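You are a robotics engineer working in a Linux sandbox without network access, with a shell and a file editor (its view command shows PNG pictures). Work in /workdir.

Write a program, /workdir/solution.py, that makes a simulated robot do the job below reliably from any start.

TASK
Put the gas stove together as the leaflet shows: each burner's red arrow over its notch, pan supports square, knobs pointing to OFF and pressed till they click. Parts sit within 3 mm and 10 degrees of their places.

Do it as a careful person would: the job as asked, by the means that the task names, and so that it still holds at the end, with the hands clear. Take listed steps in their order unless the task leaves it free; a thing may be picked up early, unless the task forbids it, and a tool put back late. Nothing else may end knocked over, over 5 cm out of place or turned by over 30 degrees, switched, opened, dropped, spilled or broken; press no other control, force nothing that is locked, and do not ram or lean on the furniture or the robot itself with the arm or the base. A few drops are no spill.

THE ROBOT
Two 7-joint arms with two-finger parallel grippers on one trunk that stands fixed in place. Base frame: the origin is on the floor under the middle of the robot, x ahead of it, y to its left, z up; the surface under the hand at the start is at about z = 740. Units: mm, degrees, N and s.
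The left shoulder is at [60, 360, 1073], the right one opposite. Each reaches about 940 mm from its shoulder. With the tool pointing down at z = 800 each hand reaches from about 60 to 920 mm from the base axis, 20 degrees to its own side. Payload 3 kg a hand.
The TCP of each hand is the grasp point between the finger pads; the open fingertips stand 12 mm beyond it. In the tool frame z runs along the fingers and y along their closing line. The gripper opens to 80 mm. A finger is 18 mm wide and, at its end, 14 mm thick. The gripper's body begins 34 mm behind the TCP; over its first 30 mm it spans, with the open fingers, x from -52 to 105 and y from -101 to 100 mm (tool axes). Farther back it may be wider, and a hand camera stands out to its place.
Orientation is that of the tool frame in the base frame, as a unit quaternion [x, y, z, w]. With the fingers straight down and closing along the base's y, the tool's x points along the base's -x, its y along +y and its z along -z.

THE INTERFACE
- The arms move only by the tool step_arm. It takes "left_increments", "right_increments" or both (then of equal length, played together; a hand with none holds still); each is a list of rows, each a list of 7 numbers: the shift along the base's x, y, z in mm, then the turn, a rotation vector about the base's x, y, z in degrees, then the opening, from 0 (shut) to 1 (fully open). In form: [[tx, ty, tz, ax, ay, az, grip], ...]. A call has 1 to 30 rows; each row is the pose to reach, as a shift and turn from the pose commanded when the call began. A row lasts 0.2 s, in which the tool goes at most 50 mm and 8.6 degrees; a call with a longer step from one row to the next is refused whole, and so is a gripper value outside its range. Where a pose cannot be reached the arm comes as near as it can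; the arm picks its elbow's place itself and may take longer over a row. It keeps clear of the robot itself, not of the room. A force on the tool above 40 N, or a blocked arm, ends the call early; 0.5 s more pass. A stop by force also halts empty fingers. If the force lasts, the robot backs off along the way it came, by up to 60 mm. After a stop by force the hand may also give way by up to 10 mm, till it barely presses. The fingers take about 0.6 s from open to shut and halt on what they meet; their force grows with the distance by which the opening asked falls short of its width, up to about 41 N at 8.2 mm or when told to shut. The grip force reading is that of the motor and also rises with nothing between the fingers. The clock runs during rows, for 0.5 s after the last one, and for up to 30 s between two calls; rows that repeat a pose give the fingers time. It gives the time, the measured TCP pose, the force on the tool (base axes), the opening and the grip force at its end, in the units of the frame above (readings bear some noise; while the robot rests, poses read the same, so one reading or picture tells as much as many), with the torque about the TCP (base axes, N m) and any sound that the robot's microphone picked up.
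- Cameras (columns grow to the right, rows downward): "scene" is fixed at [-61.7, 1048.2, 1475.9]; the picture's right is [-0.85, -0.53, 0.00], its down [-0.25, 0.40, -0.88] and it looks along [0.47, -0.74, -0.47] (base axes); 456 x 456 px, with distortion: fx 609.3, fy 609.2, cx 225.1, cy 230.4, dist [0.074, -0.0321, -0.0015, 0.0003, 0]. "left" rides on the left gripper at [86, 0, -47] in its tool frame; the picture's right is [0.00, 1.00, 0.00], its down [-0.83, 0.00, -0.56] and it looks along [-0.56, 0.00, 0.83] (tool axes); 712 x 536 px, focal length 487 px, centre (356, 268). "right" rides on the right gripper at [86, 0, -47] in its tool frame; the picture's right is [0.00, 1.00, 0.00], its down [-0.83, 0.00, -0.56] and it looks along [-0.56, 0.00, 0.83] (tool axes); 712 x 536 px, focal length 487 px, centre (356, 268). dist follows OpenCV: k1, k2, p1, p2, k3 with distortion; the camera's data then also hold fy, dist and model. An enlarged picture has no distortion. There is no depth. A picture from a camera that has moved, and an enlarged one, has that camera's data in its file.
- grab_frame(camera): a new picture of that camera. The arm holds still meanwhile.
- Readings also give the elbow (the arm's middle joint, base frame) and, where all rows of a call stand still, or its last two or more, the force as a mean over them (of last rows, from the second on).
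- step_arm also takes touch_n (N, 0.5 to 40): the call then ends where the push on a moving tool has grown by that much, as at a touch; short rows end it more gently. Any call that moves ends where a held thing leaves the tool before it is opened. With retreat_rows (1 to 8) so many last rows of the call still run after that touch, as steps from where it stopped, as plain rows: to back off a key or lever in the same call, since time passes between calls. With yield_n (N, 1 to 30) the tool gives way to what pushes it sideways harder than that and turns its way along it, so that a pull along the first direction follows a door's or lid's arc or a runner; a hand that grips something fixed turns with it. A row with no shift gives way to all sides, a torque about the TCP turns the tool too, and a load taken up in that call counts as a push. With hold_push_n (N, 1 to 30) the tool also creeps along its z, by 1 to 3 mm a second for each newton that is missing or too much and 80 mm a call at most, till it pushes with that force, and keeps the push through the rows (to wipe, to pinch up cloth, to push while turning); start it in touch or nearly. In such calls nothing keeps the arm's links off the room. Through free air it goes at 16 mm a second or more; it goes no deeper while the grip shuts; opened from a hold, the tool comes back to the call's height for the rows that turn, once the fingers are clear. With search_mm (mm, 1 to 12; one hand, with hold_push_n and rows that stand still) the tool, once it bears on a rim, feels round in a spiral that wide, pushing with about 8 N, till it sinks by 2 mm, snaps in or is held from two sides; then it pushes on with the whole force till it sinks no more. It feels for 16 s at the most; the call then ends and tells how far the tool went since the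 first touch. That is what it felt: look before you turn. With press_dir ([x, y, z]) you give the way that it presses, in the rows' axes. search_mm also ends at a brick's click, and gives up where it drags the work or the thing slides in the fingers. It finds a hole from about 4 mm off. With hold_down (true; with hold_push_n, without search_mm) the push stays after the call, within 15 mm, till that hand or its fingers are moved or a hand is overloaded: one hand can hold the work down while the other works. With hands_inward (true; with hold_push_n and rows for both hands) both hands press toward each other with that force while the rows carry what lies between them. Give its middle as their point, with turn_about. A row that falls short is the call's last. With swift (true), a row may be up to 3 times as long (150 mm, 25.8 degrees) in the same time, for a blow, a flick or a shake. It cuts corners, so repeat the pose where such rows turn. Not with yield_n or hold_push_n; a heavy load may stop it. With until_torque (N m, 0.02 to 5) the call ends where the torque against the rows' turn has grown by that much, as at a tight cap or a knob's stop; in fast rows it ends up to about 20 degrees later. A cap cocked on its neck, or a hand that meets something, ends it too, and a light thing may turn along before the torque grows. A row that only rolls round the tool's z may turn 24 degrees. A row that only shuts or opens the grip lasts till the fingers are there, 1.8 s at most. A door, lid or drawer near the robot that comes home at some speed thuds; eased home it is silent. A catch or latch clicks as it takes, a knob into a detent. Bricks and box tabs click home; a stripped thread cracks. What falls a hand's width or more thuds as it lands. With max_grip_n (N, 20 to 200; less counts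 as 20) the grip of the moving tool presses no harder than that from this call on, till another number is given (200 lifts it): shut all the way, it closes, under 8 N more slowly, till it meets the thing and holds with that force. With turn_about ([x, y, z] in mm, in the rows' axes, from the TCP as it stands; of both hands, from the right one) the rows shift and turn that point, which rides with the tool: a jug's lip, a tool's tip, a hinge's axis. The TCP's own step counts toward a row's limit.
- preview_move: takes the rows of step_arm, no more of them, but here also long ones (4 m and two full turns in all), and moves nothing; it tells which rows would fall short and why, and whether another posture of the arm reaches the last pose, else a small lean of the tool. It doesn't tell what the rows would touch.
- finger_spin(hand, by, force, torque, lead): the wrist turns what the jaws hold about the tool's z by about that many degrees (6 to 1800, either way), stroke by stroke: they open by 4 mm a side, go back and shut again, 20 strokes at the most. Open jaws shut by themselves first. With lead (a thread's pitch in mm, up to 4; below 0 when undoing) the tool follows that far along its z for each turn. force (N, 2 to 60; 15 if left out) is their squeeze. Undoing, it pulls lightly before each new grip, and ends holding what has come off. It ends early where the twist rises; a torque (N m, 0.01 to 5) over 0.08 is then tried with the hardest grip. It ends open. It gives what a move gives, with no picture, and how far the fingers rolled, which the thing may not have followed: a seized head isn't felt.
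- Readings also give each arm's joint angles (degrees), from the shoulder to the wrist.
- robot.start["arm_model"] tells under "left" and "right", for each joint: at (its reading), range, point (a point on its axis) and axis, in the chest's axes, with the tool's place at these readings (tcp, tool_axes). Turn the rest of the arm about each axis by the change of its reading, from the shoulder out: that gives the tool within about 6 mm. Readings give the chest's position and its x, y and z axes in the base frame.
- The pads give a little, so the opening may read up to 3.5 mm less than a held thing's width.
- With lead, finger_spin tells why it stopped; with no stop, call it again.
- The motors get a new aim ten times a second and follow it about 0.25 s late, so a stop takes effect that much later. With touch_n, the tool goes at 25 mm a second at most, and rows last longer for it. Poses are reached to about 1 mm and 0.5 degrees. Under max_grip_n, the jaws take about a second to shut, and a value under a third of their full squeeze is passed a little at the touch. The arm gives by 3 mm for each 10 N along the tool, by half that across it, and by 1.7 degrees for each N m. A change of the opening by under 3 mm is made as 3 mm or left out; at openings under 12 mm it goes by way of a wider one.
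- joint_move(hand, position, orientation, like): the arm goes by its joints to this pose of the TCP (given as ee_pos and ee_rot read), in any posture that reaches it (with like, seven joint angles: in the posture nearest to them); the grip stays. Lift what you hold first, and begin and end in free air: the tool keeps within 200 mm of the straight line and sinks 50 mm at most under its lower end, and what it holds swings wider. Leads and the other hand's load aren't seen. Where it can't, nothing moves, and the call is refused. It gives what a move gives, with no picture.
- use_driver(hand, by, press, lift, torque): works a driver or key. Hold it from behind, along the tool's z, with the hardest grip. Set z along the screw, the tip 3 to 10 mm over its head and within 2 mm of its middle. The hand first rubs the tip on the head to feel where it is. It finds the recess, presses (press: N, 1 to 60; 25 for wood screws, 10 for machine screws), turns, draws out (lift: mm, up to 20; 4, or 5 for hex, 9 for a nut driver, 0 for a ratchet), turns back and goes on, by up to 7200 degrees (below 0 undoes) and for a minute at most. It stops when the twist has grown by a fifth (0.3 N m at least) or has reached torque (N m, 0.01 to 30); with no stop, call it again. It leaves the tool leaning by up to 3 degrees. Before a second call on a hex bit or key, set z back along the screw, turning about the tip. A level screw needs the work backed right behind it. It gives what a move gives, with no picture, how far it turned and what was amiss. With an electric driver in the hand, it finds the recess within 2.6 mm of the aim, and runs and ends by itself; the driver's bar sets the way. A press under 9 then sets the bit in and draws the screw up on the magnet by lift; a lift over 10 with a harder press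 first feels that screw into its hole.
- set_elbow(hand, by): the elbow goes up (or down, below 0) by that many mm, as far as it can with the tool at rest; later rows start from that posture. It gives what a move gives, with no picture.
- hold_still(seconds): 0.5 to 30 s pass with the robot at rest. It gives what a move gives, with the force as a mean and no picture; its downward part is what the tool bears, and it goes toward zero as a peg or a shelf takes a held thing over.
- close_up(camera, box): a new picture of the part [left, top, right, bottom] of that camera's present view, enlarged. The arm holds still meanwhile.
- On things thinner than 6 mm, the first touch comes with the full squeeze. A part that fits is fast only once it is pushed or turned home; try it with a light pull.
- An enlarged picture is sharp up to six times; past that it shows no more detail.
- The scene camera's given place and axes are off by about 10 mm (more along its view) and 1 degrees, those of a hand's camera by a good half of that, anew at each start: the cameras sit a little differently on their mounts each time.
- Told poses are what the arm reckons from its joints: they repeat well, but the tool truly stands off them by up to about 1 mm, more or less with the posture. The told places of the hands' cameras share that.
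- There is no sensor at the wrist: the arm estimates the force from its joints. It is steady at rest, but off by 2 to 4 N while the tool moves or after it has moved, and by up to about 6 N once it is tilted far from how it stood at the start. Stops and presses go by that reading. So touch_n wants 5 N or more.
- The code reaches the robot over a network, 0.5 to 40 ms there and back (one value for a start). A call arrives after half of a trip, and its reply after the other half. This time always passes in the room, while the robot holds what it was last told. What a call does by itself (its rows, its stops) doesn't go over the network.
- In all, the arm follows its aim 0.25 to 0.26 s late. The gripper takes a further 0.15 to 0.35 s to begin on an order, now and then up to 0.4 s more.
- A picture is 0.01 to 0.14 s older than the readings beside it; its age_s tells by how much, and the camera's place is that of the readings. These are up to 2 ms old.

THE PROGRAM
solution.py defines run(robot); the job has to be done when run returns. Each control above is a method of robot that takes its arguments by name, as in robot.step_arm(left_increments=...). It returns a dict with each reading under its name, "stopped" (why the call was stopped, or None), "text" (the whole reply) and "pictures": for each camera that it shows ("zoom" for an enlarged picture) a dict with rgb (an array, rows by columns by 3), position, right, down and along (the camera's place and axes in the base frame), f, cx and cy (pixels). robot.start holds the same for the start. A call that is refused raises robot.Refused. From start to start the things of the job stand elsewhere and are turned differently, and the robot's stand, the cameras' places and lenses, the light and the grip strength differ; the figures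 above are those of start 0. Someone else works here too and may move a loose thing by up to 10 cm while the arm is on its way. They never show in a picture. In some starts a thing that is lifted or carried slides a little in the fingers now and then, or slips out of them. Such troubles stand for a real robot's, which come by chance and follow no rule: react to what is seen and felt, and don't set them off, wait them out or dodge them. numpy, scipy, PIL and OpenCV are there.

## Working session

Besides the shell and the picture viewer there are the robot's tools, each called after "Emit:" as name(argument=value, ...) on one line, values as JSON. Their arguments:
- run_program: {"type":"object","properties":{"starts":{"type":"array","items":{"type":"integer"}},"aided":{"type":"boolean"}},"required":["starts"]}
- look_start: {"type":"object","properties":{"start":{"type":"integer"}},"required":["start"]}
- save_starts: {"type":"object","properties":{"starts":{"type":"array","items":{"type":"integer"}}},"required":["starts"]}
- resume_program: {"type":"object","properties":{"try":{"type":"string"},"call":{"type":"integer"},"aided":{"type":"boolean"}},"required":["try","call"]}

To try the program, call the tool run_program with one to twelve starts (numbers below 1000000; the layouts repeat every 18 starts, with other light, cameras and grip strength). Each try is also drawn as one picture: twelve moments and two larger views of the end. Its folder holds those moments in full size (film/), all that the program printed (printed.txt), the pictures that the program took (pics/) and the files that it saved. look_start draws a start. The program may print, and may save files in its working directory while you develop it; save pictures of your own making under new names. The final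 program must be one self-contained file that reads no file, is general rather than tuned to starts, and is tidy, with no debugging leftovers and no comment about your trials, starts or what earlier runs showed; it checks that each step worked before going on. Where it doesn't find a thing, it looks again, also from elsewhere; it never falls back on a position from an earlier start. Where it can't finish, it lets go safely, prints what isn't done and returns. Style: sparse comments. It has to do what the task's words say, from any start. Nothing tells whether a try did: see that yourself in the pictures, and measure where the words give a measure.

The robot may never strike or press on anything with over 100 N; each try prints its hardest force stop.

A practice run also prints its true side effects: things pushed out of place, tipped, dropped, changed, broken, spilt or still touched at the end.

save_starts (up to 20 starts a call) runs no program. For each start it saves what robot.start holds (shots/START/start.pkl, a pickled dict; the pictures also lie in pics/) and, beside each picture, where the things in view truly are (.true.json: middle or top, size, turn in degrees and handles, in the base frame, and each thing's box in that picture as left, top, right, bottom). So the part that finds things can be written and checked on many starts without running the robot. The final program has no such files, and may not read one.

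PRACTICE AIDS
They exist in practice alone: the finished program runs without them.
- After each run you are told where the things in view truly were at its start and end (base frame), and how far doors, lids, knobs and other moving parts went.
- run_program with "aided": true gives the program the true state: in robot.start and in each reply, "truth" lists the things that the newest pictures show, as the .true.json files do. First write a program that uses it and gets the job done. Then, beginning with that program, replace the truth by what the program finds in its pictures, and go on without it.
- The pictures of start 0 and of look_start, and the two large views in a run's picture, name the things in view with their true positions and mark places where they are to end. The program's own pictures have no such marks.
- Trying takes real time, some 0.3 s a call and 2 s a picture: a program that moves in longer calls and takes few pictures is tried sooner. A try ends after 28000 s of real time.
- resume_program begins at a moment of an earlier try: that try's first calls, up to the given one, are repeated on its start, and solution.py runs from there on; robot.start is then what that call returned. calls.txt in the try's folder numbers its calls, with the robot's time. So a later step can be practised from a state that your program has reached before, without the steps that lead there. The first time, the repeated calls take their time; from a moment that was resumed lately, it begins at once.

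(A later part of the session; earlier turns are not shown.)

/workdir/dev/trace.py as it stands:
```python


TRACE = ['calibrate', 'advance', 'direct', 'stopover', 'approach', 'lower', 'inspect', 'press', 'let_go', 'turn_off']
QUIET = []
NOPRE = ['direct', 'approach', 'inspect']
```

View /workdir/dev/a.png

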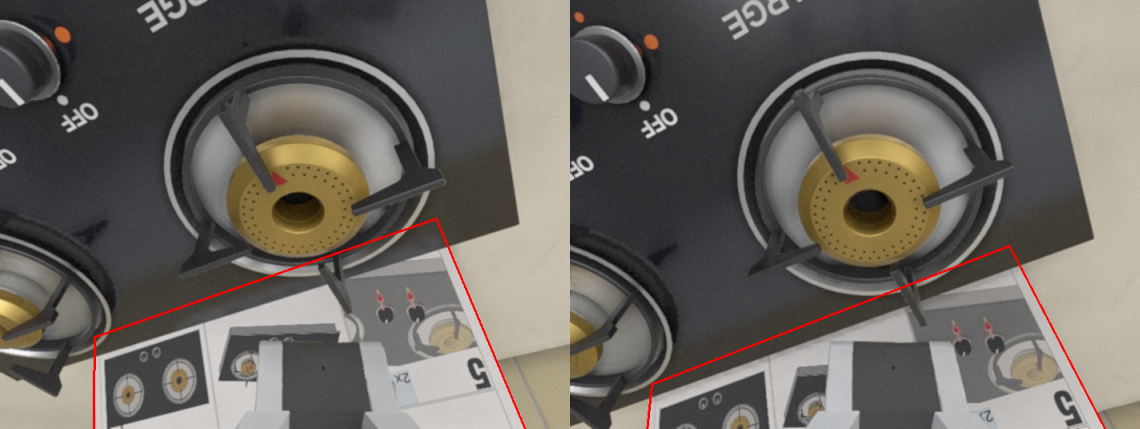

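```bash
cd /workdir; wc -l src/*; cat dev/build.sh; cat src/5_room.py
```

```text
   78 src/1_geom.py
  150 src/2_shapes.py
  259 src/3_vision.py
  176 src/4_arm.py
   89 src/5_room.py
  199 src/6_workplace.py
  323 src/7_job.py
 1274 total
#!/bin/bash
cd /workdir
cat src/[1-9]_*.py > solution.py
if [ "$1" != final ]; then cat dev/trace.py dev/hook.py >> solution.py; fi
python3 -c "import ast;ast.parse(open('solution.py').read())" && wc -l solution.py
# ---------------------------------------------------------------- room for the hand

def outline(x0, x1, y0, y1, z):
    corners = np.array([[x0, y0, z], [x1, y0, z], [x1, y1, z], [x0, y1, z]], float)
    return np.vstack([np.linspace(a, b, int(norm(b - a) / 9) + 1, endpoint=False)
                      for a, b in zip(corners, np.roll(corners, -1, 0))])


def hand_points(opening):
    """Points round the fingers (but for their last 5 mm), the body, the camera and the wrist, in the tool frame."""
    finger = np.vstack([outline(-9, 9, 0, 14, 7), outline(-10, 10, 0, 17, -10), outline(-11, 11, 0, 26, -26)])
    finger[:, 1] += opening / 2
    wrist = [radial(np.arange(0, 360, 20.0)) * r + UP * z for r, z in ((52, -105), (65, -160), (75, -230))]
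    return np.vstack([finger, finger * [1, -1, 1], outline(-21, 21, -101, 101, -34), outline(-28, 28, -103, 103, -55),
                      outline(-52, -28, -18, 18, -45), outline(55, 105, -18, 18, -45), *wrist])


def beyond(*sides):
    """The signed distance from a convex body, given that from each of its sides."""
    sides = np.stack(sides)
    return norm(np.maximum(sides, 0), axis=0) + np.minimum(sides.max(0), 0)


def clearance(stove, bodies, poses, points):
    """For each tool pose, the least distance of these points from table, stove, leaflet and the bodies."""
    world = points @ np.swapaxes(poses[..., :3, :3], -1, -2) + poses[..., None, :3, 3]
    x, y, z = np.moveaxis(carry(inv(stove), world), -1, 0)
    gap = np.minimum(z + GLASS_HEIGHT, beyond(np.maximum(GLASS_FRONT - x, x - GLASS_BACK), abs(y) - GLASS_HALF_WIDTH, z))
    gap = np.minimum(gap, beyond(GLASS_BACK + 45 + 0.3 * z - x, abs(y) - GLASS_HALF_WIDTH - 25, z - 205))
    for shape, pose in bodies:
        x, y, z = np.moveaxis(carry(inv(pose), world), -1, 0)
        gap = np.minimum(gap, beyond(np.hypot(x, y) - shape.radius, np.maximum(z - shape.height, -z)))
    return gap.min(-1)


def crowding(gap):
    return np.where(gap > 3, (np.maximum(16 - gap, 0) / 7) ** 2, np.inf)


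class Handling:
    """How a kind of part is taken and set down; grasps are tool poses in the part's frame."""

    def __init__(self, grasps, costs, opening, widths, release, seat, entry, play=(2.5, 3, 8, 6), drop=0, turns=(0,),
                 holds=None):
        self.grasps, self.costs = np.array(grasps), np.array(costs, float)
        self.holds = self.grasps if holds is None else np.array(holds)
        self.opening, self.widths, self.release = opening, widths, release
        self.seat, self.entry, self.play, self.drop = seat, entry, play, drop
        self.turns = np.array([frame(yaw=turn) for turn in turns])


def ring_handling():
    """Pinched by its slanting rim, a ring hangs level from a hand that is rolled by the rim's slant."""
    ways = [(yaw, side) for yaw in range(0, 360, 15) for side in (1, -1)]
    return Handling([frame(yaw=yaw) @ tool([0, side * 75.5, 16.2]) for yaw, side in ways], np.zeros(len(ways)),
                    opening=24, widths=(0.7, 10), release=11, seat=frame(), entry=20, drop=7, turns=range(0, 360, 15),
                    holds=[frame(yaw=yaw) @ tool([0, side * 80.3, 15.1], roll=-35 * side) for yaw, side in ways])


def round_handling(offsets, tip_heights, pitches, **rest):
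    """Grasps from all sides; the deep and upright ones are preferred."""
    grasps, costs = [], []
    for yaw, offset, tips, pitch in product(range(0, 360, 10), offsets, tip_heights, pitches):
        z = tips + np.abs(radial(pitch)) @ [12, 9, 0]
        grasps.append(frame(yaw=yaw) @ tool([0, offset, z], pitch=pitch))
        costs.append((4 if pitch < 0 else 2) * (pitch / max(pitches)) ** 2 + 0.7 * (tips - tip_heights[0]))
    return Handling(grasps, costs, **rest)


def support_handling():
    ways = [(yaw, pitch) for yaw in range(0, 360, 90) for pitch in range(-42, 10, 6)]
    return Handling([frame(yaw=yaw) @ tool([-45, 0, 48], pitch=pitch) for yaw, pitch in ways],
                    [((pitch + 12) / 20) ** 2 for _, pitch in ways], opening=28, widths=(1.5, 7), release=22,
                    seat=frame([0, 0, 3.2]), entry=6, turns=range(0, 360, 90))


BURNER_SEAT = frame([0, 0, 8], yaw=180)
HANDLING = {
    RING: ring_handling(),
    LARGE: round_handling((-26.5, 26.5), (13, 15.5), (-8, 0, 8), opening=39, widths=(27, 34), release=36,
                          seat=BURNER_SEAT, entry=12),
    SMALL: round_handling((0,), (4, 8, 13), range(-16, 25, 8), opening=80, widths=(63, 70), release=78,
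                          seat=BURNER_SEAT, entry=12),
    SUPPORT: support_handling(),
    KNOB: round_handling((0,), (7.5, 11, 14), range(-24, 25, 8), opening=50, widths=(27, 34), release=44,
                         seat=frame([0, 0, 3]), entry=12.5, play=(1, 2.5, 3, 1)),
}
```

```bash
cd /workdir; cat src/7_job.py
```

```text
# ---------------------------------------------------------------- the job

Plan = namedtuple("Plan", "cost arm thing pick grasp hold goal")
NUDGES = [(0, 0, 0), (0, 0, 0), (0, 0, 4), (0, 0, -4), (3, 0, 0), (-3, 0, 0), (0, 3, 0), (0, -3, 0), (0, 0, 8), (0, 0, -8)]


def nearest_turn(shape, pose, like):
    """Of the poses that look the same as this one, the one that is turned most like the other."""
    turn = wrap(heading(inv(pose) @ like))
    return pose @ frame(yaw=turn - wrap(turn, shape.period) if shape.period else turn)


def alike(one, other):
    pairs = (one.pick, other.pick), (one.goal @ one.hold, other.goal @ other.hold)
    return one.arm is other.arm and all(apart(a, b) < 25 and norm(turn_between(a, b)) < 22 for a, b in pairs)


class Job(Workplace):
    def __init__(self, robot):
        super().__init__(robot)
        self.done, self.failed = {}, []

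    def seat(self, arm, shape, side):
        base = arm.stove @ frame([0, side * SPINDLE_Y, 0]) if shape is KNOB else arm.sockets[side]
        return base @ HANDLING[shape].seat

    def skid_risk(self, thing, picks):
        """Pinched by one side, the large burner skids that way if it slips: not to the edge, nor into other parts."""
        if thing.shape is not LARGE:
            return 0
        sides = unit((picks[:, :3, 3] - thing.pose[:3, 3]) * [1, 1, 0])
        tracks = thing.pose[:3, 3] + sides[:, None] * np.arange(40, 200, 30)[:, None]
        blocked = [(norm(tracks - other.pose[:3, 3], axis=-1) < LARGE.radius + other.shape.radius + 10).any(1)
                   for other in self.things if other is not thing and not other.seated]
        return 14 * np.maximum(0.2 - sides @ self.stove[:3, 0], 0) + 4 * np.any(blocked, 0)

    def plans(self, arm, thing, goals, costs):
        """Ways for the arm to bring the thing to one of these poses, which differ only in their turn."""
        how = HANDLING[thing.shape]
        picks = thing.pose @ how.grasps
        picking = how.costs + self.skid_risk(thing, picks) + self.effort(arm, picks, how.opening, thing.pose)
        for i in np.flatnonzero(np.isfinite(picking)):
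            ends = shifted(goals @ how.holds[i], UP * how.drop)
            swing = abs(sum(arm.wrist_turn(ends)) - sum(arm.wrist_turn(picks[i])))
            total = picking[i] + costs + self.effort(arm, ends, how.release, goals[0]) + swing / 150
            if np.isfinite(total.min()):
                yield Plan(total.min(), arm, thing, picks[i], how.grasps[i], how.holds[i], goals[total.argmin()])

    def easiest(self, plans):
        """The easiest of these plans that its arm can follow, if any."""
        refused = []
        for plan in sorted(plans, key=lambda plan: plan.cost + 8 * sum(alike(plan, other) for other in self.failed)):
            if len(refused) < 25 and not any(alike(plan, other) for other in refused):
                lifted, end = shifted(plan.thing.pose @ plan.hold, UP * 110), plan.goal @ plan.hold
                self.make_way(plan.arm)
                if plan.arm.reaches([shifted(plan.pick, UP * 100), plan.pick, lifted, shifted(end, UP * 40), end]):
                    return plan
                refused.append(plan)
        return None

    def direct(self, things, side):
        plans = []
        for arm, thing in product(self.arms.values(), things):
            seat = self.seat(arm, thing.shape, side)
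            plans += self.plans(arm, thing, seat @ HANDLING[thing.shape].turns, apart(thing.pose, seat) / 50)
        return self.easiest(plans)

    def stopover(self, thing, side):
        """A plan that sets the thing down on a free spot of the table from which its seat is easier to reach."""
        seat = self.seat(self.arms[side], thing.shape, side)
        spots = [(-115, y) for y in range(-320, 321, 40)] if thing.shape.radius < 50 else []
        spots += product(range(-60, 241, 60), (-450, -380, 380, 450))
        spots = [self.stove @ frame([x, y, -GLASS_HEIGHT]) for x, y in spots]
        turns = np.arange(-180, 180, 20)
        costs = abs(wrap(heading(self.stove) + turns - heading(seat))) / 20 * (thing.shape.period == 360)
        for spot in sorted(spots, key=lambda spot: apart(spot, seat)):
            if all(apart(spot, other.pose) > thing.shape.radius + other.shape.radius + 25 for other in self.things):
                goals = np.array([spot @ frame(yaw=turn) for turn in turns])
                plan = self.easiest([plan for arm in self.arms.values() for plan in self.plans(arm, thing, goals, costs)])
                if plan:
                    return plan
        return None

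    def approach(self, plan):
        """Brings the open hand over the thing; False if things no longer lie as they were planned for."""
        arm, thing, shape, planned = plan.arm, plan.thing, plan.thing.shape, plan.thing.pose
        rise, tilt = (1, 0.1) if self.on_table(planned) else (3, 4)
        arm.jaws(HANDLING[shape].opening)
        self.travel(arm, plan.pick @ frame([0, 0, -90]))
        view = arm.look()
        pose = recognise(shape, [view], planned, 8, rise, tilt)
        if pose is not None:
            thing.pose = pose = nearest_turn(shape, pose, planned)
            self.review(view, thing)
            gap = self.gap((pose @ plan.grasp)[None], hand_points(arm.opening), pose)
            if apart(pose, planned) > 6 or norm(turn_between(planned, pose)) > 8 or gap < 1:
                return False
            arm.move(shifted(pose @ plan.grasp, UP * 26), LADEN)
            closer = arm.look()
            thing.pose, _ = fit(shape, [view, closer], pose, 2, rise / 2, tilt, 3 if shape.period else 0)
            if share_shown(shape, closer, pose) < 0.22 or agreement(shape, [closer], thing.pose) > 0.38:
                return True
        self.failed.append(plan)
        self.things.remove(thing)
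        self.survey([shape], planned)
        return False

    def grasp(self, plan):
        arm, thing = plan.arm, plan.thing
        how, pick = HANDLING[thing.shape], thing.pose @ plan.grasp
        arm.settle(shifted(pick, UP * 19))
        if arm.feel(pick) > 2.5:
            raise Trouble(f"the fingers met something above the {thing.shape.name}")
        arm.jaws(0)
        if not how.widths[0] < arm.opening < how.widths[1]:
            raise Trouble(f"the fingers did not close on the {thing.shape.name}")
        self.things.remove(thing)
        arm.load, arm.grip = thing, inv(plan.hold)

    def gauge(self, arm):
        """Sees how the held part sits in the hand; True if it sits as was thought."""
        view, shape = arm.look(), arm.load.shape
        if arm.opening < HANDLING[shape].widths[0]:
            raise Slip("the hand is empty")
        for bounds in (HANDLING[shape].play, (7, 7, 22, 10)):
            pose, score = fit(shape, [view], arm.pose @ arm.grip, *bounds, pivot=inv(arm.grip)[:3, 3])
            if score > 0.45:
                before, arm.grip = arm.grip, inv(arm.pose) @ pose
                return norm((arm.grip - before)[:3, 3]) < 1 and norm(turn_between(before, arm.grip)) < 1.5
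        return True

    def lower(self, arm, goal, nudges):
        """Carries the held part to the goal and feels for its way down there; False if it stays up."""
        how = HANDLING[arm.load.shape]
        self.travel(arm, shifted(goal @ inv(arm.grip), UP * (how.entry + 12)))
        for x, y, turn in nudges:
            if turn and arm.load.shape not in (LARGE, SMALL):
                continue
            aim, arm.clicked = goal @ frame([x, y, 0], turn), False
            for _ in range(4):
                steady = self.gauge(arm)
                arm.settle(shifted(aim @ inv(arm.grip), UP * (how.entry + (3 if steady else 8))), arm.grip[:3, 3])
                if steady:
                    break
            if arm.feel(shifted(aim @ inv(arm.grip), UP * how.drop)) < 3:
                arm.load.clicked = arm.clicked
                return True
            arm.move(shifted(aim @ inv(arm.grip), UP * (how.entry + 8)), GENTLE)
        return False

    def release(self, arm):
        thing, arm.load = arm.load, None
        thing.pose, thing.rejected = shifted(arm.pose @ arm.grip, -UP * HANDLING[thing.shape].drop), False
        self.things.append(thing)
        arm.jaws(HANDLING[thing.shape].release)
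        if abs(arm.pose[2, 1]) > 0.25:
            arm.move(arm.pose @ frame([0, 0, -22]), GENTLE)
        arm.move(shifted(arm.pose, UP * 55), SLOW)

    def put_back(self, arm):
        """Sets the held part down where it was taken from or, failing that, on whatever lies below."""
        try:
            self.travel(arm, shifted(arm.load.pose @ inv(arm.grip), UP * 30))
        except Trouble as trouble:
            if isinstance(trouble, Slip):
                raise
        height = (arm.pose @ arm.grip)[2, 3] - self.table - HANDLING[arm.load.shape].drop
        arm.feel(shifted(arm.pose, -UP * height))
        self.release(arm)

    def let_go(self, arm, slipped):
        """Frees the hand after trouble, and looks for what has fallen."""
        if arm.load and not slipped:
            with suppress(Trouble):
                self.put_back(arm)
        last_seen = arm.pose @ arm.grip if arm.load else None
        arm.load = None
        if arm.asked == 0:
            arm.jaws(min(arm.opening + 12, 80))
        arm.go(shifted(arm.pose, UP * 70), LADEN)
        if last_seen is not None:
            self.forget(last_seen, 300)
            self.survey(HANDLING, last_seen)

    @contextmanager
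    def guarded(self, plan):
        try:
            yield
        except Trouble as trouble:
            if not isinstance(trouble, Slip):
                self.failed.append(plan)
            self.let_go(plan.arm, isinstance(trouble, Slip))
            raise

    def fetch(self, shape, side):
        """Brings a part of this shape to its seat, or at least nearer to it."""
        things = [thing for thing in self.loose(shape) if not self.on_table(thing.pose)] or self.loose(shape)
        direct = self.direct(things, side)
        plan = direct or self.stopover(min(things, key=lambda thing: -side * thing.pose[1, 3]), side)
        if not plan:
            self.forget(self.stove, np.inf)
            self.survey(HANDLING)
            raise Trouble(f"no way was found to bring a {shape.name} to its place")
        with self.guarded(plan):
            if self.approach(plan):
                self.grasp(plan)
                plan.arm.move(shifted(plan.thing.pose @ plan.hold, UP * (90 if shape is RING else 45)), LIFT)
                if not self.lower(plan.arm, plan.goal, NUDGES if direct else NUDGES[:1]):
                    raise Trouble(f"the {shape.name} would not go down")
                self.release(plan.arm)

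    def misturn(self, thing, side):
        seat, period = self.seat(self.arms[side], thing.shape, side), thing.shape.period
        return abs(wrap(heading(thing.pose) - heading(seat), period)) if period else 0

    def sits(self, thing, side, slack=1.0):
        """Whether the thing is in its seat; a knob may point anywhere."""
        seat = self.seat(self.arms[side], thing.shape, side)
        turn = 0 if thing.shape is KNOB else self.misturn(thing, side)
        errors = apart(thing.pose, seat) / 2.2, abs(thing.pose[2, 3] - seat[2, 3]) / 2.5, lean(thing.pose) / 3.5, turn / 6
        return max(errors) < slack

    def inspect(self, thing, side):
        """Whether the thing is seen to sit in its place; its pose is brought up to date."""
        arm, shape = self.arms[side], thing.shape
        middle = carry(self.seat(arm, shape, side), UP * shape.height / 2)
        for outlooks in (((0, 25), (0, -5)), ((50, 10), (-50, 10))):
            views = [self.look_at(arm, middle, 100 + 1.7 * shape.radius, turn, pitch) for turn, pitch in outlooks]
            pose = recognise(shape, views, thing.pose, 5, 5, 6)
            if pose is not None:
                thing.pose = pose
                if self.sits(thing, side):
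                    return True
        if pose is None:
            self.things.remove(thing)
            self.survey([shape], thing.pose)
        return False

    def turn_off(self, arm, knob):
        """Turns the knob on its spindle until it points to OFF."""
        goal = self.seat(arm, KNOB, arm.sign)
        knob.pose, knob.twists = frame(goal[:3, 3], heading(knob.pose)), knob.twists + 1
        plan = self.easiest(self.plans(arm, knob, goal[None], 0))
        if not plan:
            raise Trouble("no way was found to turn the knob")
        with self.guarded(plan):
            arm.jaws(HANDLING[KNOB].opening)
            self.travel(arm, shifted(plan.pick, UP * 35))
            self.grasp(plan)
            arm.move(goal @ plan.hold, GENTLE)
            self.release(arm)

    def press(self, arm, knob):
        """Presses the knob with the shut fingertips until it clicks."""
        poses = np.array([tool(carry(knob.pose, UP * (KNOB.height + 12)), yaw) for yaw in range(0, 360, 15)])
        costs = self.effort(arm, poses, 0, knob.pose) + abs(sum(arm.wrist_turn(poses)) - sum(arm.wrist_turn(arm.pose))) / 90
        if not np.isfinite(costs.min()):
            raise Trouble("there is no room to press the knob")
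        pose, arm.clicked = poses[costs.argmin()], False
        arm.jaws(0)
        self.travel(arm, shifted(pose, UP * 10))
        try:
            arm.feel(shifted(pose, UP * -4), step=1.5)
            for _ in range(16):
                if arm.clicked or arm.force[2] > 34 or arm.step([[0, 0, -1.2, 0, 0, 0, 0]]):
                    break
        finally:
            knob.clicked = arm.clicked
            arm.move(shifted(pose, UP * 45), SLOW)
        if not knob.clicked:
            raise Trouble("the knob did not click")

    def advance(self, shape, side):
        """Takes this step one stage further: finds the part, fetches it, or checks and finishes it."""
        self.survey([shape])
        if not self.loose(shape):
            raise Stuck(f"no loose {shape.name} was found")
        thing = next((thing for thing in self.loose(shape) if self.sits(thing, side, 2) and not thing.rejected), None)
        if thing is None:
            self.fetch(shape, side)
        elif not self.inspect(thing, side):
            thing.rejected = not thing.clicked
        elif shape is KNOB and self.misturn(thing, side) > (8 if thing.clicked or thing.twists > 1 else 3.5):
            self.turn_off(self.arms[side], thing)
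        elif shape is KNOB and not thing.clicked:
            self.press(self.arms[side], thing)
        else:
            thing.seated, self.done[shape, side] = True, thing

    def complete(self, step):
        for _ in range(16):
            try:
                self.advance(*step)
            except Trouble as trouble:
                print(f"{step[0].name}: {trouble}")
            if step in self.done:
                return
        raise Stuck(f"a {step[0].name} could not be fitted")

    def work(self):
        self.find_stove(self.arms[-1])
        self.calibrate(self.arms[1])
        self.calibrate(self.arms[-1])
        self.survey(HANDLING)
        for step in STEPS:
            self.complete(step)
        for step in ((SUPPORT, -1), (SUPPORT, 1)):
            self.done.pop(step).seated = False
            self.complete(step)


def run(robot):
    job = Job(robot)
    try:
        job.work()
    except (Stuck, Trouble) as reason:
        print(reason)
    for arm in job.arms.values():
        with suppress(Trouble):
            job.cross(arm, arm.home)
    for shape, side in STEPS:
        if (shape, side) not in job.done:
            print(f"not done: the {job.arms[side].side} {shape.name}")
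```

```bash
cd /workdir; cat src/4_arm.py src/6_workplace.py
```

```text
# ---------------------------------------------------------------- the arms

LENS = np.array([86.0, 0.0, -47.0])
GAZE = unit([-0.56, 0.0, 0.83])
FAST, LADEN, SLOW, LIFT, GENTLE = (45.0, 7.0), (30.0, 5.0), (15.0, 2.0), (12.0, 4.0), (8.0, 2.0)


class Trouble(Exception):
    """A step did not go as planned."""


class Slip(Trouble):
    """The held part is out of the fingers."""


class Stuck(Exception):
    """The job can't be taken any further."""


def eased(steps):
    """Shares of the way, row by row, for a move of so many full steps with a soft start and end."""
    rows = np.arange(int(np.ceil(steps)) + 2) + 0.5
    speeds = np.minimum(np.minimum(rows, rows[::-1]) / 2, 1)
    return np.cumsum(speeds) / speeds.sum()


def dot(a, b):
    return (a * b).sum(-1)


class Arm:
    def __init__(self, robot, side):
        self.robot, self.side, self.sign = robot, side, 1 if side == "left" else -1
        self.reading, self.asked = robot.start, 80.0
        self.shoulder = np.add(robot.start["chest position"], robot.start["arm_model"][side]["point"][0])
        self.home, self.posture = self.pose, self.joints
        self.rest = tool(self.shoulder + [400, self.sign * 230, 0], self.sign * 30)
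        self.mount, self.stove, self.sockets = np.zeros(6), None, {}
        self.load, self.grip, self.clicked = None, None, False

    @property
    def pose(self):
        pose = frame(self.reading[self.side + "_ee_pos"])
        pose[:3, :3] = Rotation.from_quat(self.reading[self.side + "_ee_rot"]).as_matrix()
        return pose

    @property
    def opening(self):
        return self.reading[self.side + "_opening"]

    @property
    def force(self):
        return self.reading[self.side + "_contact_force"]

    @property
    def joints(self):
        return list(self.reading[self.side + "_joint angles"])

    def bearing(self, points):
        out = points - self.shoulder
        return np.degrees(np.arctan2(out[..., 1], out[..., 0]))

    def wrist_turn(self, poses):
        """The tool's yaw at the middle of the wrist's range, and how far these poses are turned from that."""
        yaw = np.degrees(np.arctan2(-poses[..., 1, 0] - poses[..., 0, 1], poses[..., 1, 1] - poses[..., 0, 0]))
        middle = self.bearing(poses[..., :3, 3]) - 45 * self.sign
        return middle, wrap(yaw - middle)

    def strain(self, poses):
        """How awkward these tool poses are for the arm: 0 at ease, infinite out of reach."""
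        axis = poses[..., :3, 2]
        hub = poses[..., :3, 3] - 207 * axis - self.shoulder
        outward = unit(hub - axis * dot(hub, axis)[..., None])
        wrist = hub - 88 * outward
        span = norm(wrist, axis=-1)
        dip = (np.arccos(np.clip((span ** 2 + 393 ** 2 - 327 ** 2) / (2 * 393 * span), -1, 1)) + np.radians(12)
               - np.arcsin(wrist[..., 2] / span))[..., None]
        forearm = unit(wrist * [1, 1, 0]) * np.cos(dip) - UP * np.sin(dip)
        bend = np.degrees(np.arctan2(dot(forearm, outward), dot(forearm, axis)))
        turn = np.abs(self.wrist_turn(poses)[1])
        excess = np.maximum([(span - 660) / 28, (300 - span) / 25, (turn - 115) / 20], 0)
        return np.where(excess.max(0) < 2, (excess ** 2).sum(0) + np.clip((17 - bend) / 5, 0, 4) ** 2, np.inf)

    def path(self, start, goal, shares):
        """Poses on the straight way from start to goal, turning the way round that the wrist can."""
        yaws = [sum(self.wrist_turn(pose)) for pose in (start, goal)]
        tilts = [turn_between(np.eye(4), frame(yaw=-yaw) @ pose @ FLIP) for yaw, pose in zip(yaws, (start, goal))]
        first, last = (np.r_[pose[:3, 3], tilt, yaw] for pose, tilt, yaw in zip((start, goal), tilts, yaws))
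        points = first + np.outer(shares, last - first)
        return np.array([frame(p[:3], p[6]) @ twist(np.r_[0, 0, 0, p[3:6]]) @ FLIP for p in points])

    def rows(self, origin, poses):
        return [[*map(float, pose[:3, 3] - origin[:3, 3]), *map(float, turn_between(origin, pose)), self.asked / 80]
                for pose in poses]

    def step(self, rows, **options):
        try:
            self.reading = self.robot.step_arm(**{self.side + "_increments": rows}, **options)
        except self.robot.Refused as refusal:
            raise Trouble(f"the {self.side} arm refused: {refusal}") from refusal
        for line in self.reading["text"].splitlines():
            self.clicked |= line.startswith("heard") and ("snap" in line or "click" in line)
        if self.load and "left the tool" in (self.reading["stopped"] or ""):
            raise Slip(f"it slipped from the {self.side} hand")
        return self.reading["stopped"]

    def go(self, goal, pace, **options):
        """Goes straight to the goal; returns why it was stopped, if it was."""
        start = origin = self.pose
        turn = 4 * norm(turn_between(*self.path(start, goal, [0, 0.25])))
        steps = max(norm(goal[:3, 3] - start[:3, 3]) / pace[0], turn / pace[1], 0.1)
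        legs = int(np.ceil(steps / 24))
        for leg in range(legs):
            poses = self.path(start, goal, (leg + eased(steps / legs)) / legs)
            stopped = self.step(self.rows(origin, poses), **options)
            if stopped:
                return stopped
            origin = poses[-1]
        return None

    def miss(self, goal):
        return norm(goal[:3, 3] - self.pose[:3, 3]) + norm(turn_between(self.pose, goal))

    def move(self, goal, pace=FAST, within=8):
        for _ in range(2):
            stopped = self.go(goal, pace)
            if stopped:
                raise Trouble(f"the {self.side} arm {stopped}")
            if self.miss(goal) < within:
                return
        raise Trouble(f"the {self.side} arm fell short")

    def settle(self, goal, point=(0, 0, 0)):
        """Moves to the goal and trims the pose until this point of the tool is over its place."""
        for _ in range(4):
            self.move(goal, GENTLE)
            if norm((carry(goal, point) - carry(self.pose, point))[:2]) < 0.6 and self.miss(goal) < 2:
                return

    def feel(self, goal, force=7.0, step=2.5):
        """Moves slowly until it touches; returns how far short of the goal's height it stays."""
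        stopped = self.go(goal, (step, 1.0), touch_n=force)
        if stopped and "as was asked" not in stopped:
            raise Trouble(f"the {self.side} arm {stopped}")
        return self.pose[2, 3] - goal[2, 3]

    def jaws(self, opening):
        if opening != self.asked:
            self.asked = float(opening)
            self.step(self.rows(self.pose, [self.pose]))

    def unwind(self):
        """Brings an empty arm that has wound itself up back to its first posture."""
        if not self.load and np.abs(self.joints[:5:2]).max() > 100:
            self.go(shifted(self.pose, UP * max(self.rest[2, 3] - self.pose[2, 3], 0)), FAST)
            with suppress(self.robot.Refused):
                self.reading = self.robot.joint_move(hand=self.side, position=self.rest[:3, 3].tolist(), like=self.posture,
                                                     orientation=Rotation.from_matrix(self.rest[:3, :3]).as_quat().tolist())

    def reaches(self, goals):
        poses, start = [], self.pose
        for goal in goals:
            poses += list(self.path(start, goal, [0.25, 0.5, 0.75, 1] if norm(turn_between(start, goal)) > 10 else [1]))
            start = goal
        try:
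            reply = self.robot.preview_move(**{self.side + "_increments": self.rows(self.pose, poses)})
        except self.robot.Refused:
            return True
        return "fall short" not in reply["text"]

    def look(self):
        self.reading = self.robot.hold_still(seconds=0.5)
        picture = self.robot.grab_frame(camera=self.side)["pictures"][self.side]
        return View(picture, self.mount, self.pose, self.opening, self.stove)


# ---------------------------------------------------------------- the workplace

STEPS = [(RING, 1), (RING, -1), (LARGE, 1), (SMALL, -1), (SUPPORT, 1), (SUPPORT, -1), (KNOB, 1), (KNOB, -1)]
TABLE_HEIGHT = 740.0
PROOF = {RING: (0.45, 0), SUPPORT: (0.38, 0.36), LARGE: (0.45, 0.12), SMALL: (0.45, 0.12), KNOB: (0.5, 0.7)}


class Thing:
    def __init__(self, shape, pose):
        self.shape, self.pose = shape, pose
        self.seated = self.clicked = self.rejected = False
        self.twists = 0


def share_shown(shape, view, pose):
    return view.sees(carry(pose, shape.hull())).mean()


def recognise(shape, views, pose, shift, rise, tilt):
    """The pose of a part of this shape near this one, or None."""
    pose, score = fit(shape, views, pose, shift, rise, tilt, 180)
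    least_score, least_mark = PROOF[shape]
    if score < least_score or max(share_shown(shape, view, pose) for view in views) < 0.35:
        return None
    return pose if mark_strength(shape, views, pose) > least_mark else None


class Workplace:
    """What is known of the stove and the parts, and how the hands get about among them."""

    def __init__(self, robot):
        self.arms = {1: Arm(robot, "left"), -1: Arm(robot, "right")}
        self.stove, self.things = None, []

    @property
    def table(self):
        return self.stove[2, 3] - GLASS_HEIGHT

    def bodies(self, apart_from=None):
        """The things that stand in the way, but for those round the middle of this pose."""
        bodies = [(thing.shape, thing.pose) for thing in self.things]
        bodies += [(SOCKETS[side], self.stove @ frame([SOCKET_X, side * SOCKET_Y, 0])) for side in (1, -1)]
        bodies += [(SPINDLE, self.stove @ frame([0, side * SPINDLE_Y, 0])) for side in (1, -1)]
        return [(shape, pose) for shape, pose in bodies if apart_from is None or apart(pose, apart_from) > 12]

    def gap(self, poses, points, apart_from=None):
        if self.stove is None:
            return np.full(len(poses), 99.0)
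        return clearance(self.stove, self.bodies(apart_from), poses, points)

    def effort(self, arm, poses, opening, apart_from=None):
        cost = arm.strain(poses)
        within = np.isfinite(cost)
        if within.any():
            cost[within] += crowding(self.gap(poses[within], hand_points(opening), apart_from))
        return cost

    def make_way(self, arm):
        other = self.arms[-arm.sign]
        other.unwind()
        if other.miss(other.rest) > 30:
            self.cross(other, other.rest, within=30)
        arm.unwind()

    def travel(self, arm, goal):
        self.make_way(arm)
        self.cross(arm, goal)

    def cross(self, arm, goal, within=8):
        """Goes to the goal, rising no more than the things between demand."""
        start, points, pace, margin = arm.pose, hand_points(arm.opening), FAST, 25
        if arm.load:
            points, pace, margin = np.vstack([points, carry(arm.grip, arm.load.shape.hull())]), LADEN, 14

        def clear(first, last):
            return self.gap(arm.path(first, last, np.linspace(0, 1, 40)), points).min() > margin

        floors = np.arange(min(start[2, 3], goal[2, 3], 1150), 1200, 10)
        raised = [[shifted(pose, UP * max(floor - pose[2, 3], 0)) for pose in (start, goal)] for floor in floors]
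        first, last = next((pair for pair in raised if clear(*pair)), raised[-1])
        if arm.load:
            first = next((lower for lower, _ in raised if clear(lower, last)), first)
        for pose in (first, last, goal):
            if arm.miss(pose) > 4:
                arm.move(pose, pace, within)

    def look_at(self, arm, point, distance, turn=0.0, pitch=25.0):
        """A picture of the point from about this side and pitch."""
        ways = [(t, p, d) for t in range(-60, 61, 20) for p in range(-25, 36, 5) for d in (1, 1.3, 1.7)]
        poses = np.array([tool(point, arm.bearing(point) + turn + t, p) @ frame(-LENS - GAZE * distance * d)
                          for t, p, d in ways])
        costs = self.effort(arm, poses, 110) + [(t / 30) ** 2 + ((p - pitch) / 15) ** 2 + 10 * (d - 1) for t, p, d in ways]
        self.make_way(arm)
        for i in np.argsort(costs)[:48:4]:
            if np.isfinite(costs[i]) and arm.reaches([poses[i]]):
                self.cross(arm, poses[i], within=30)
                return arm.look()
        raise Trouble(f"the {arm.side} camera can't be brought there")

    def find_stove(self, arm):
        level = TABLE_HEIGHT + GLASS_HEIGHT
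        for pitch, x, y in product((15, -5), (600, 450, 720), (-150, 100, -400, 330)):
            with suppress(Trouble):
                found = match_dots(self.look_at(arm, np.array([x, y, level]), 380, pitch=pitch), level)
                if found:
                    self.stove = found[0]
                    return
        raise Trouble("the stove was not found")

    def calibrate(self, arm):
        """Finds the camera's mounting error, and the stove and its sockets as this arm reckons them."""
        sightings = []
        outlooks = [(0, 0, 320, 0, 20), (0, 0, 170, 55, 15), (0, 0, 170, -55, 15), (0, 0, 170, 0, -20),
                    (10, 0, 160, 0, 30), (0, -70, 220, 25, 5), (0, 70, 220, -25, 5), (40, 0, 240, 0, 0),
                    (0, 0, 200, 80, 0), (0, 0, 200, -80, 0), (0, 0, 190, 30, -15), (0, 0, 190, -30, -15)]
        for x, y, distance, turn, pitch in outlooks:
            with suppress(Trouble):
                view = self.look_at(arm, carry(self.stove, [x, y, 0]), distance, turn, pitch)
                found = match_dots(view, self.stove[2, 3])
                if found:
                    sightings.append((view, found[1]))
            if len(sightings) >= 4:
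                arm.mount, arm.stove, error = calibrate(sightings, self.stove, np.zeros(6))
                if len(sightings) >= 6 and error < 0.5:
                    break
        if arm.stove is None:
            raise Trouble(f"the {arm.side} camera could not make out the stove's dials")
        self.stove = arm.stove
        arm.sockets = {side: arm.stove @ frame([SOCKET_X, side * SOCKET_Y, 0]) for side in (1, -1)}
        for side in {1, arm.sign}:
            with suppress(Trouble):
                socket = arm.sockets[side]
                seen, score = fit(SOCKETS[side], [self.look_at(arm, socket[:3, 3], 170)], socket, 2.5, 0.3, 0.01, 0)
                if score > 0.45 and apart(seen, socket) < 3:
                    arm.sockets[side] = seen

    def over_stove(self, pose):
        return over_glass(*carry(inv(self.stove), pose[:3, 3])[:2])

    def on_table(self, pose):
        return abs(pose[2, 3] - self.table) < 3 and lean(pose) < 3

    def loose(self, shape):
        return [thing for thing in self.things if thing.shape is shape and not thing.seated]

    def missing(self):
        wanted = [shape for shape, _ in STEPS]
        return [shape for shape in HANDLING if sum(t.shape is shape for t in self.things) < wanted.count(shape)]

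    def is_known(self, shape, pose):
        return any(thing.shape is shape and apart(thing.pose, pose) < shape.radius for thing in self.things)

    def upright_parts(self, view, shape, on_stove=False):
        """The poses of parts of this shape that the picture shows standing where none was known."""
        level = self.stove[2, 3] if on_stove else self.table
        for guess in candidates(shape, view, level, 4):
            if self.over_stove(guess) == on_stove and not self.is_known(shape, guess):
                pose = recognise(shape, [view], guess @ frame(yaw=heading(self.stove)), 5, 1, 0.1)
                if pose is not None:
                    yield pose

    def note(self, view, on_stove=False):
        for shape in self.missing():
            for pose in self.upright_parts(view, shape, on_stove):
                if shape in self.missing():
                    self.things.append(Thing(shape, pose))

    def review(self, view, target):
        """Brings up to date the loose parts that have been moved into this picture."""
        for shape in HANDLING:
            others = [thing for thing in self.loose(shape) if thing is not target]
            for pose in self.upright_parts(view, shape) if others else ():
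                nearest = min(others, key=lambda thing: apart(thing.pose, pose))
                if apart(nearest.pose, pose) < 130:
                    nearest.pose = pose

    def forget(self, near, reach):
        self.things = [t for t in self.things if t.seated or t.clicked or apart(t.pose, near) > reach]

    def arm_for(self, point):
        return self.arms[1 if point[1] > self.stove[1, 3] else -1]

    def survey(self, shapes, near=None):
        """Looks over the table and the stove, first round this pose, until these parts are accounted for."""
        spots = [(-110, -150), (-30, -440), (230, -430), (-110, 150), (-30, 440), (230, 430)]
        points = [carry(self.stove, [x, y, -GLASS_HEIGHT]) for x, y in spots]
        points += [carry(self.stove, [100, side * SOCKET_Y, 0]) for side in (1, -1)]
        if near is not None:
            points = [near[:3, 3]] + sorted(points, key=lambda point: norm(point - near[:3, 3]))
        for (distance, turn, pitch), point in product(((400, 0, 20), (300, 40, 30), (330, -40, 5)), points):
            if not set(shapes) & set(self.missing()):
                return
            with suppress(Trouble):
                view = self.look_at(self.arm_for(point), point, distance, turn, pitch)
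                self.note(view)
                if self.over_stove(frame(point)):
                    self.note(view, on_stove=True)
```

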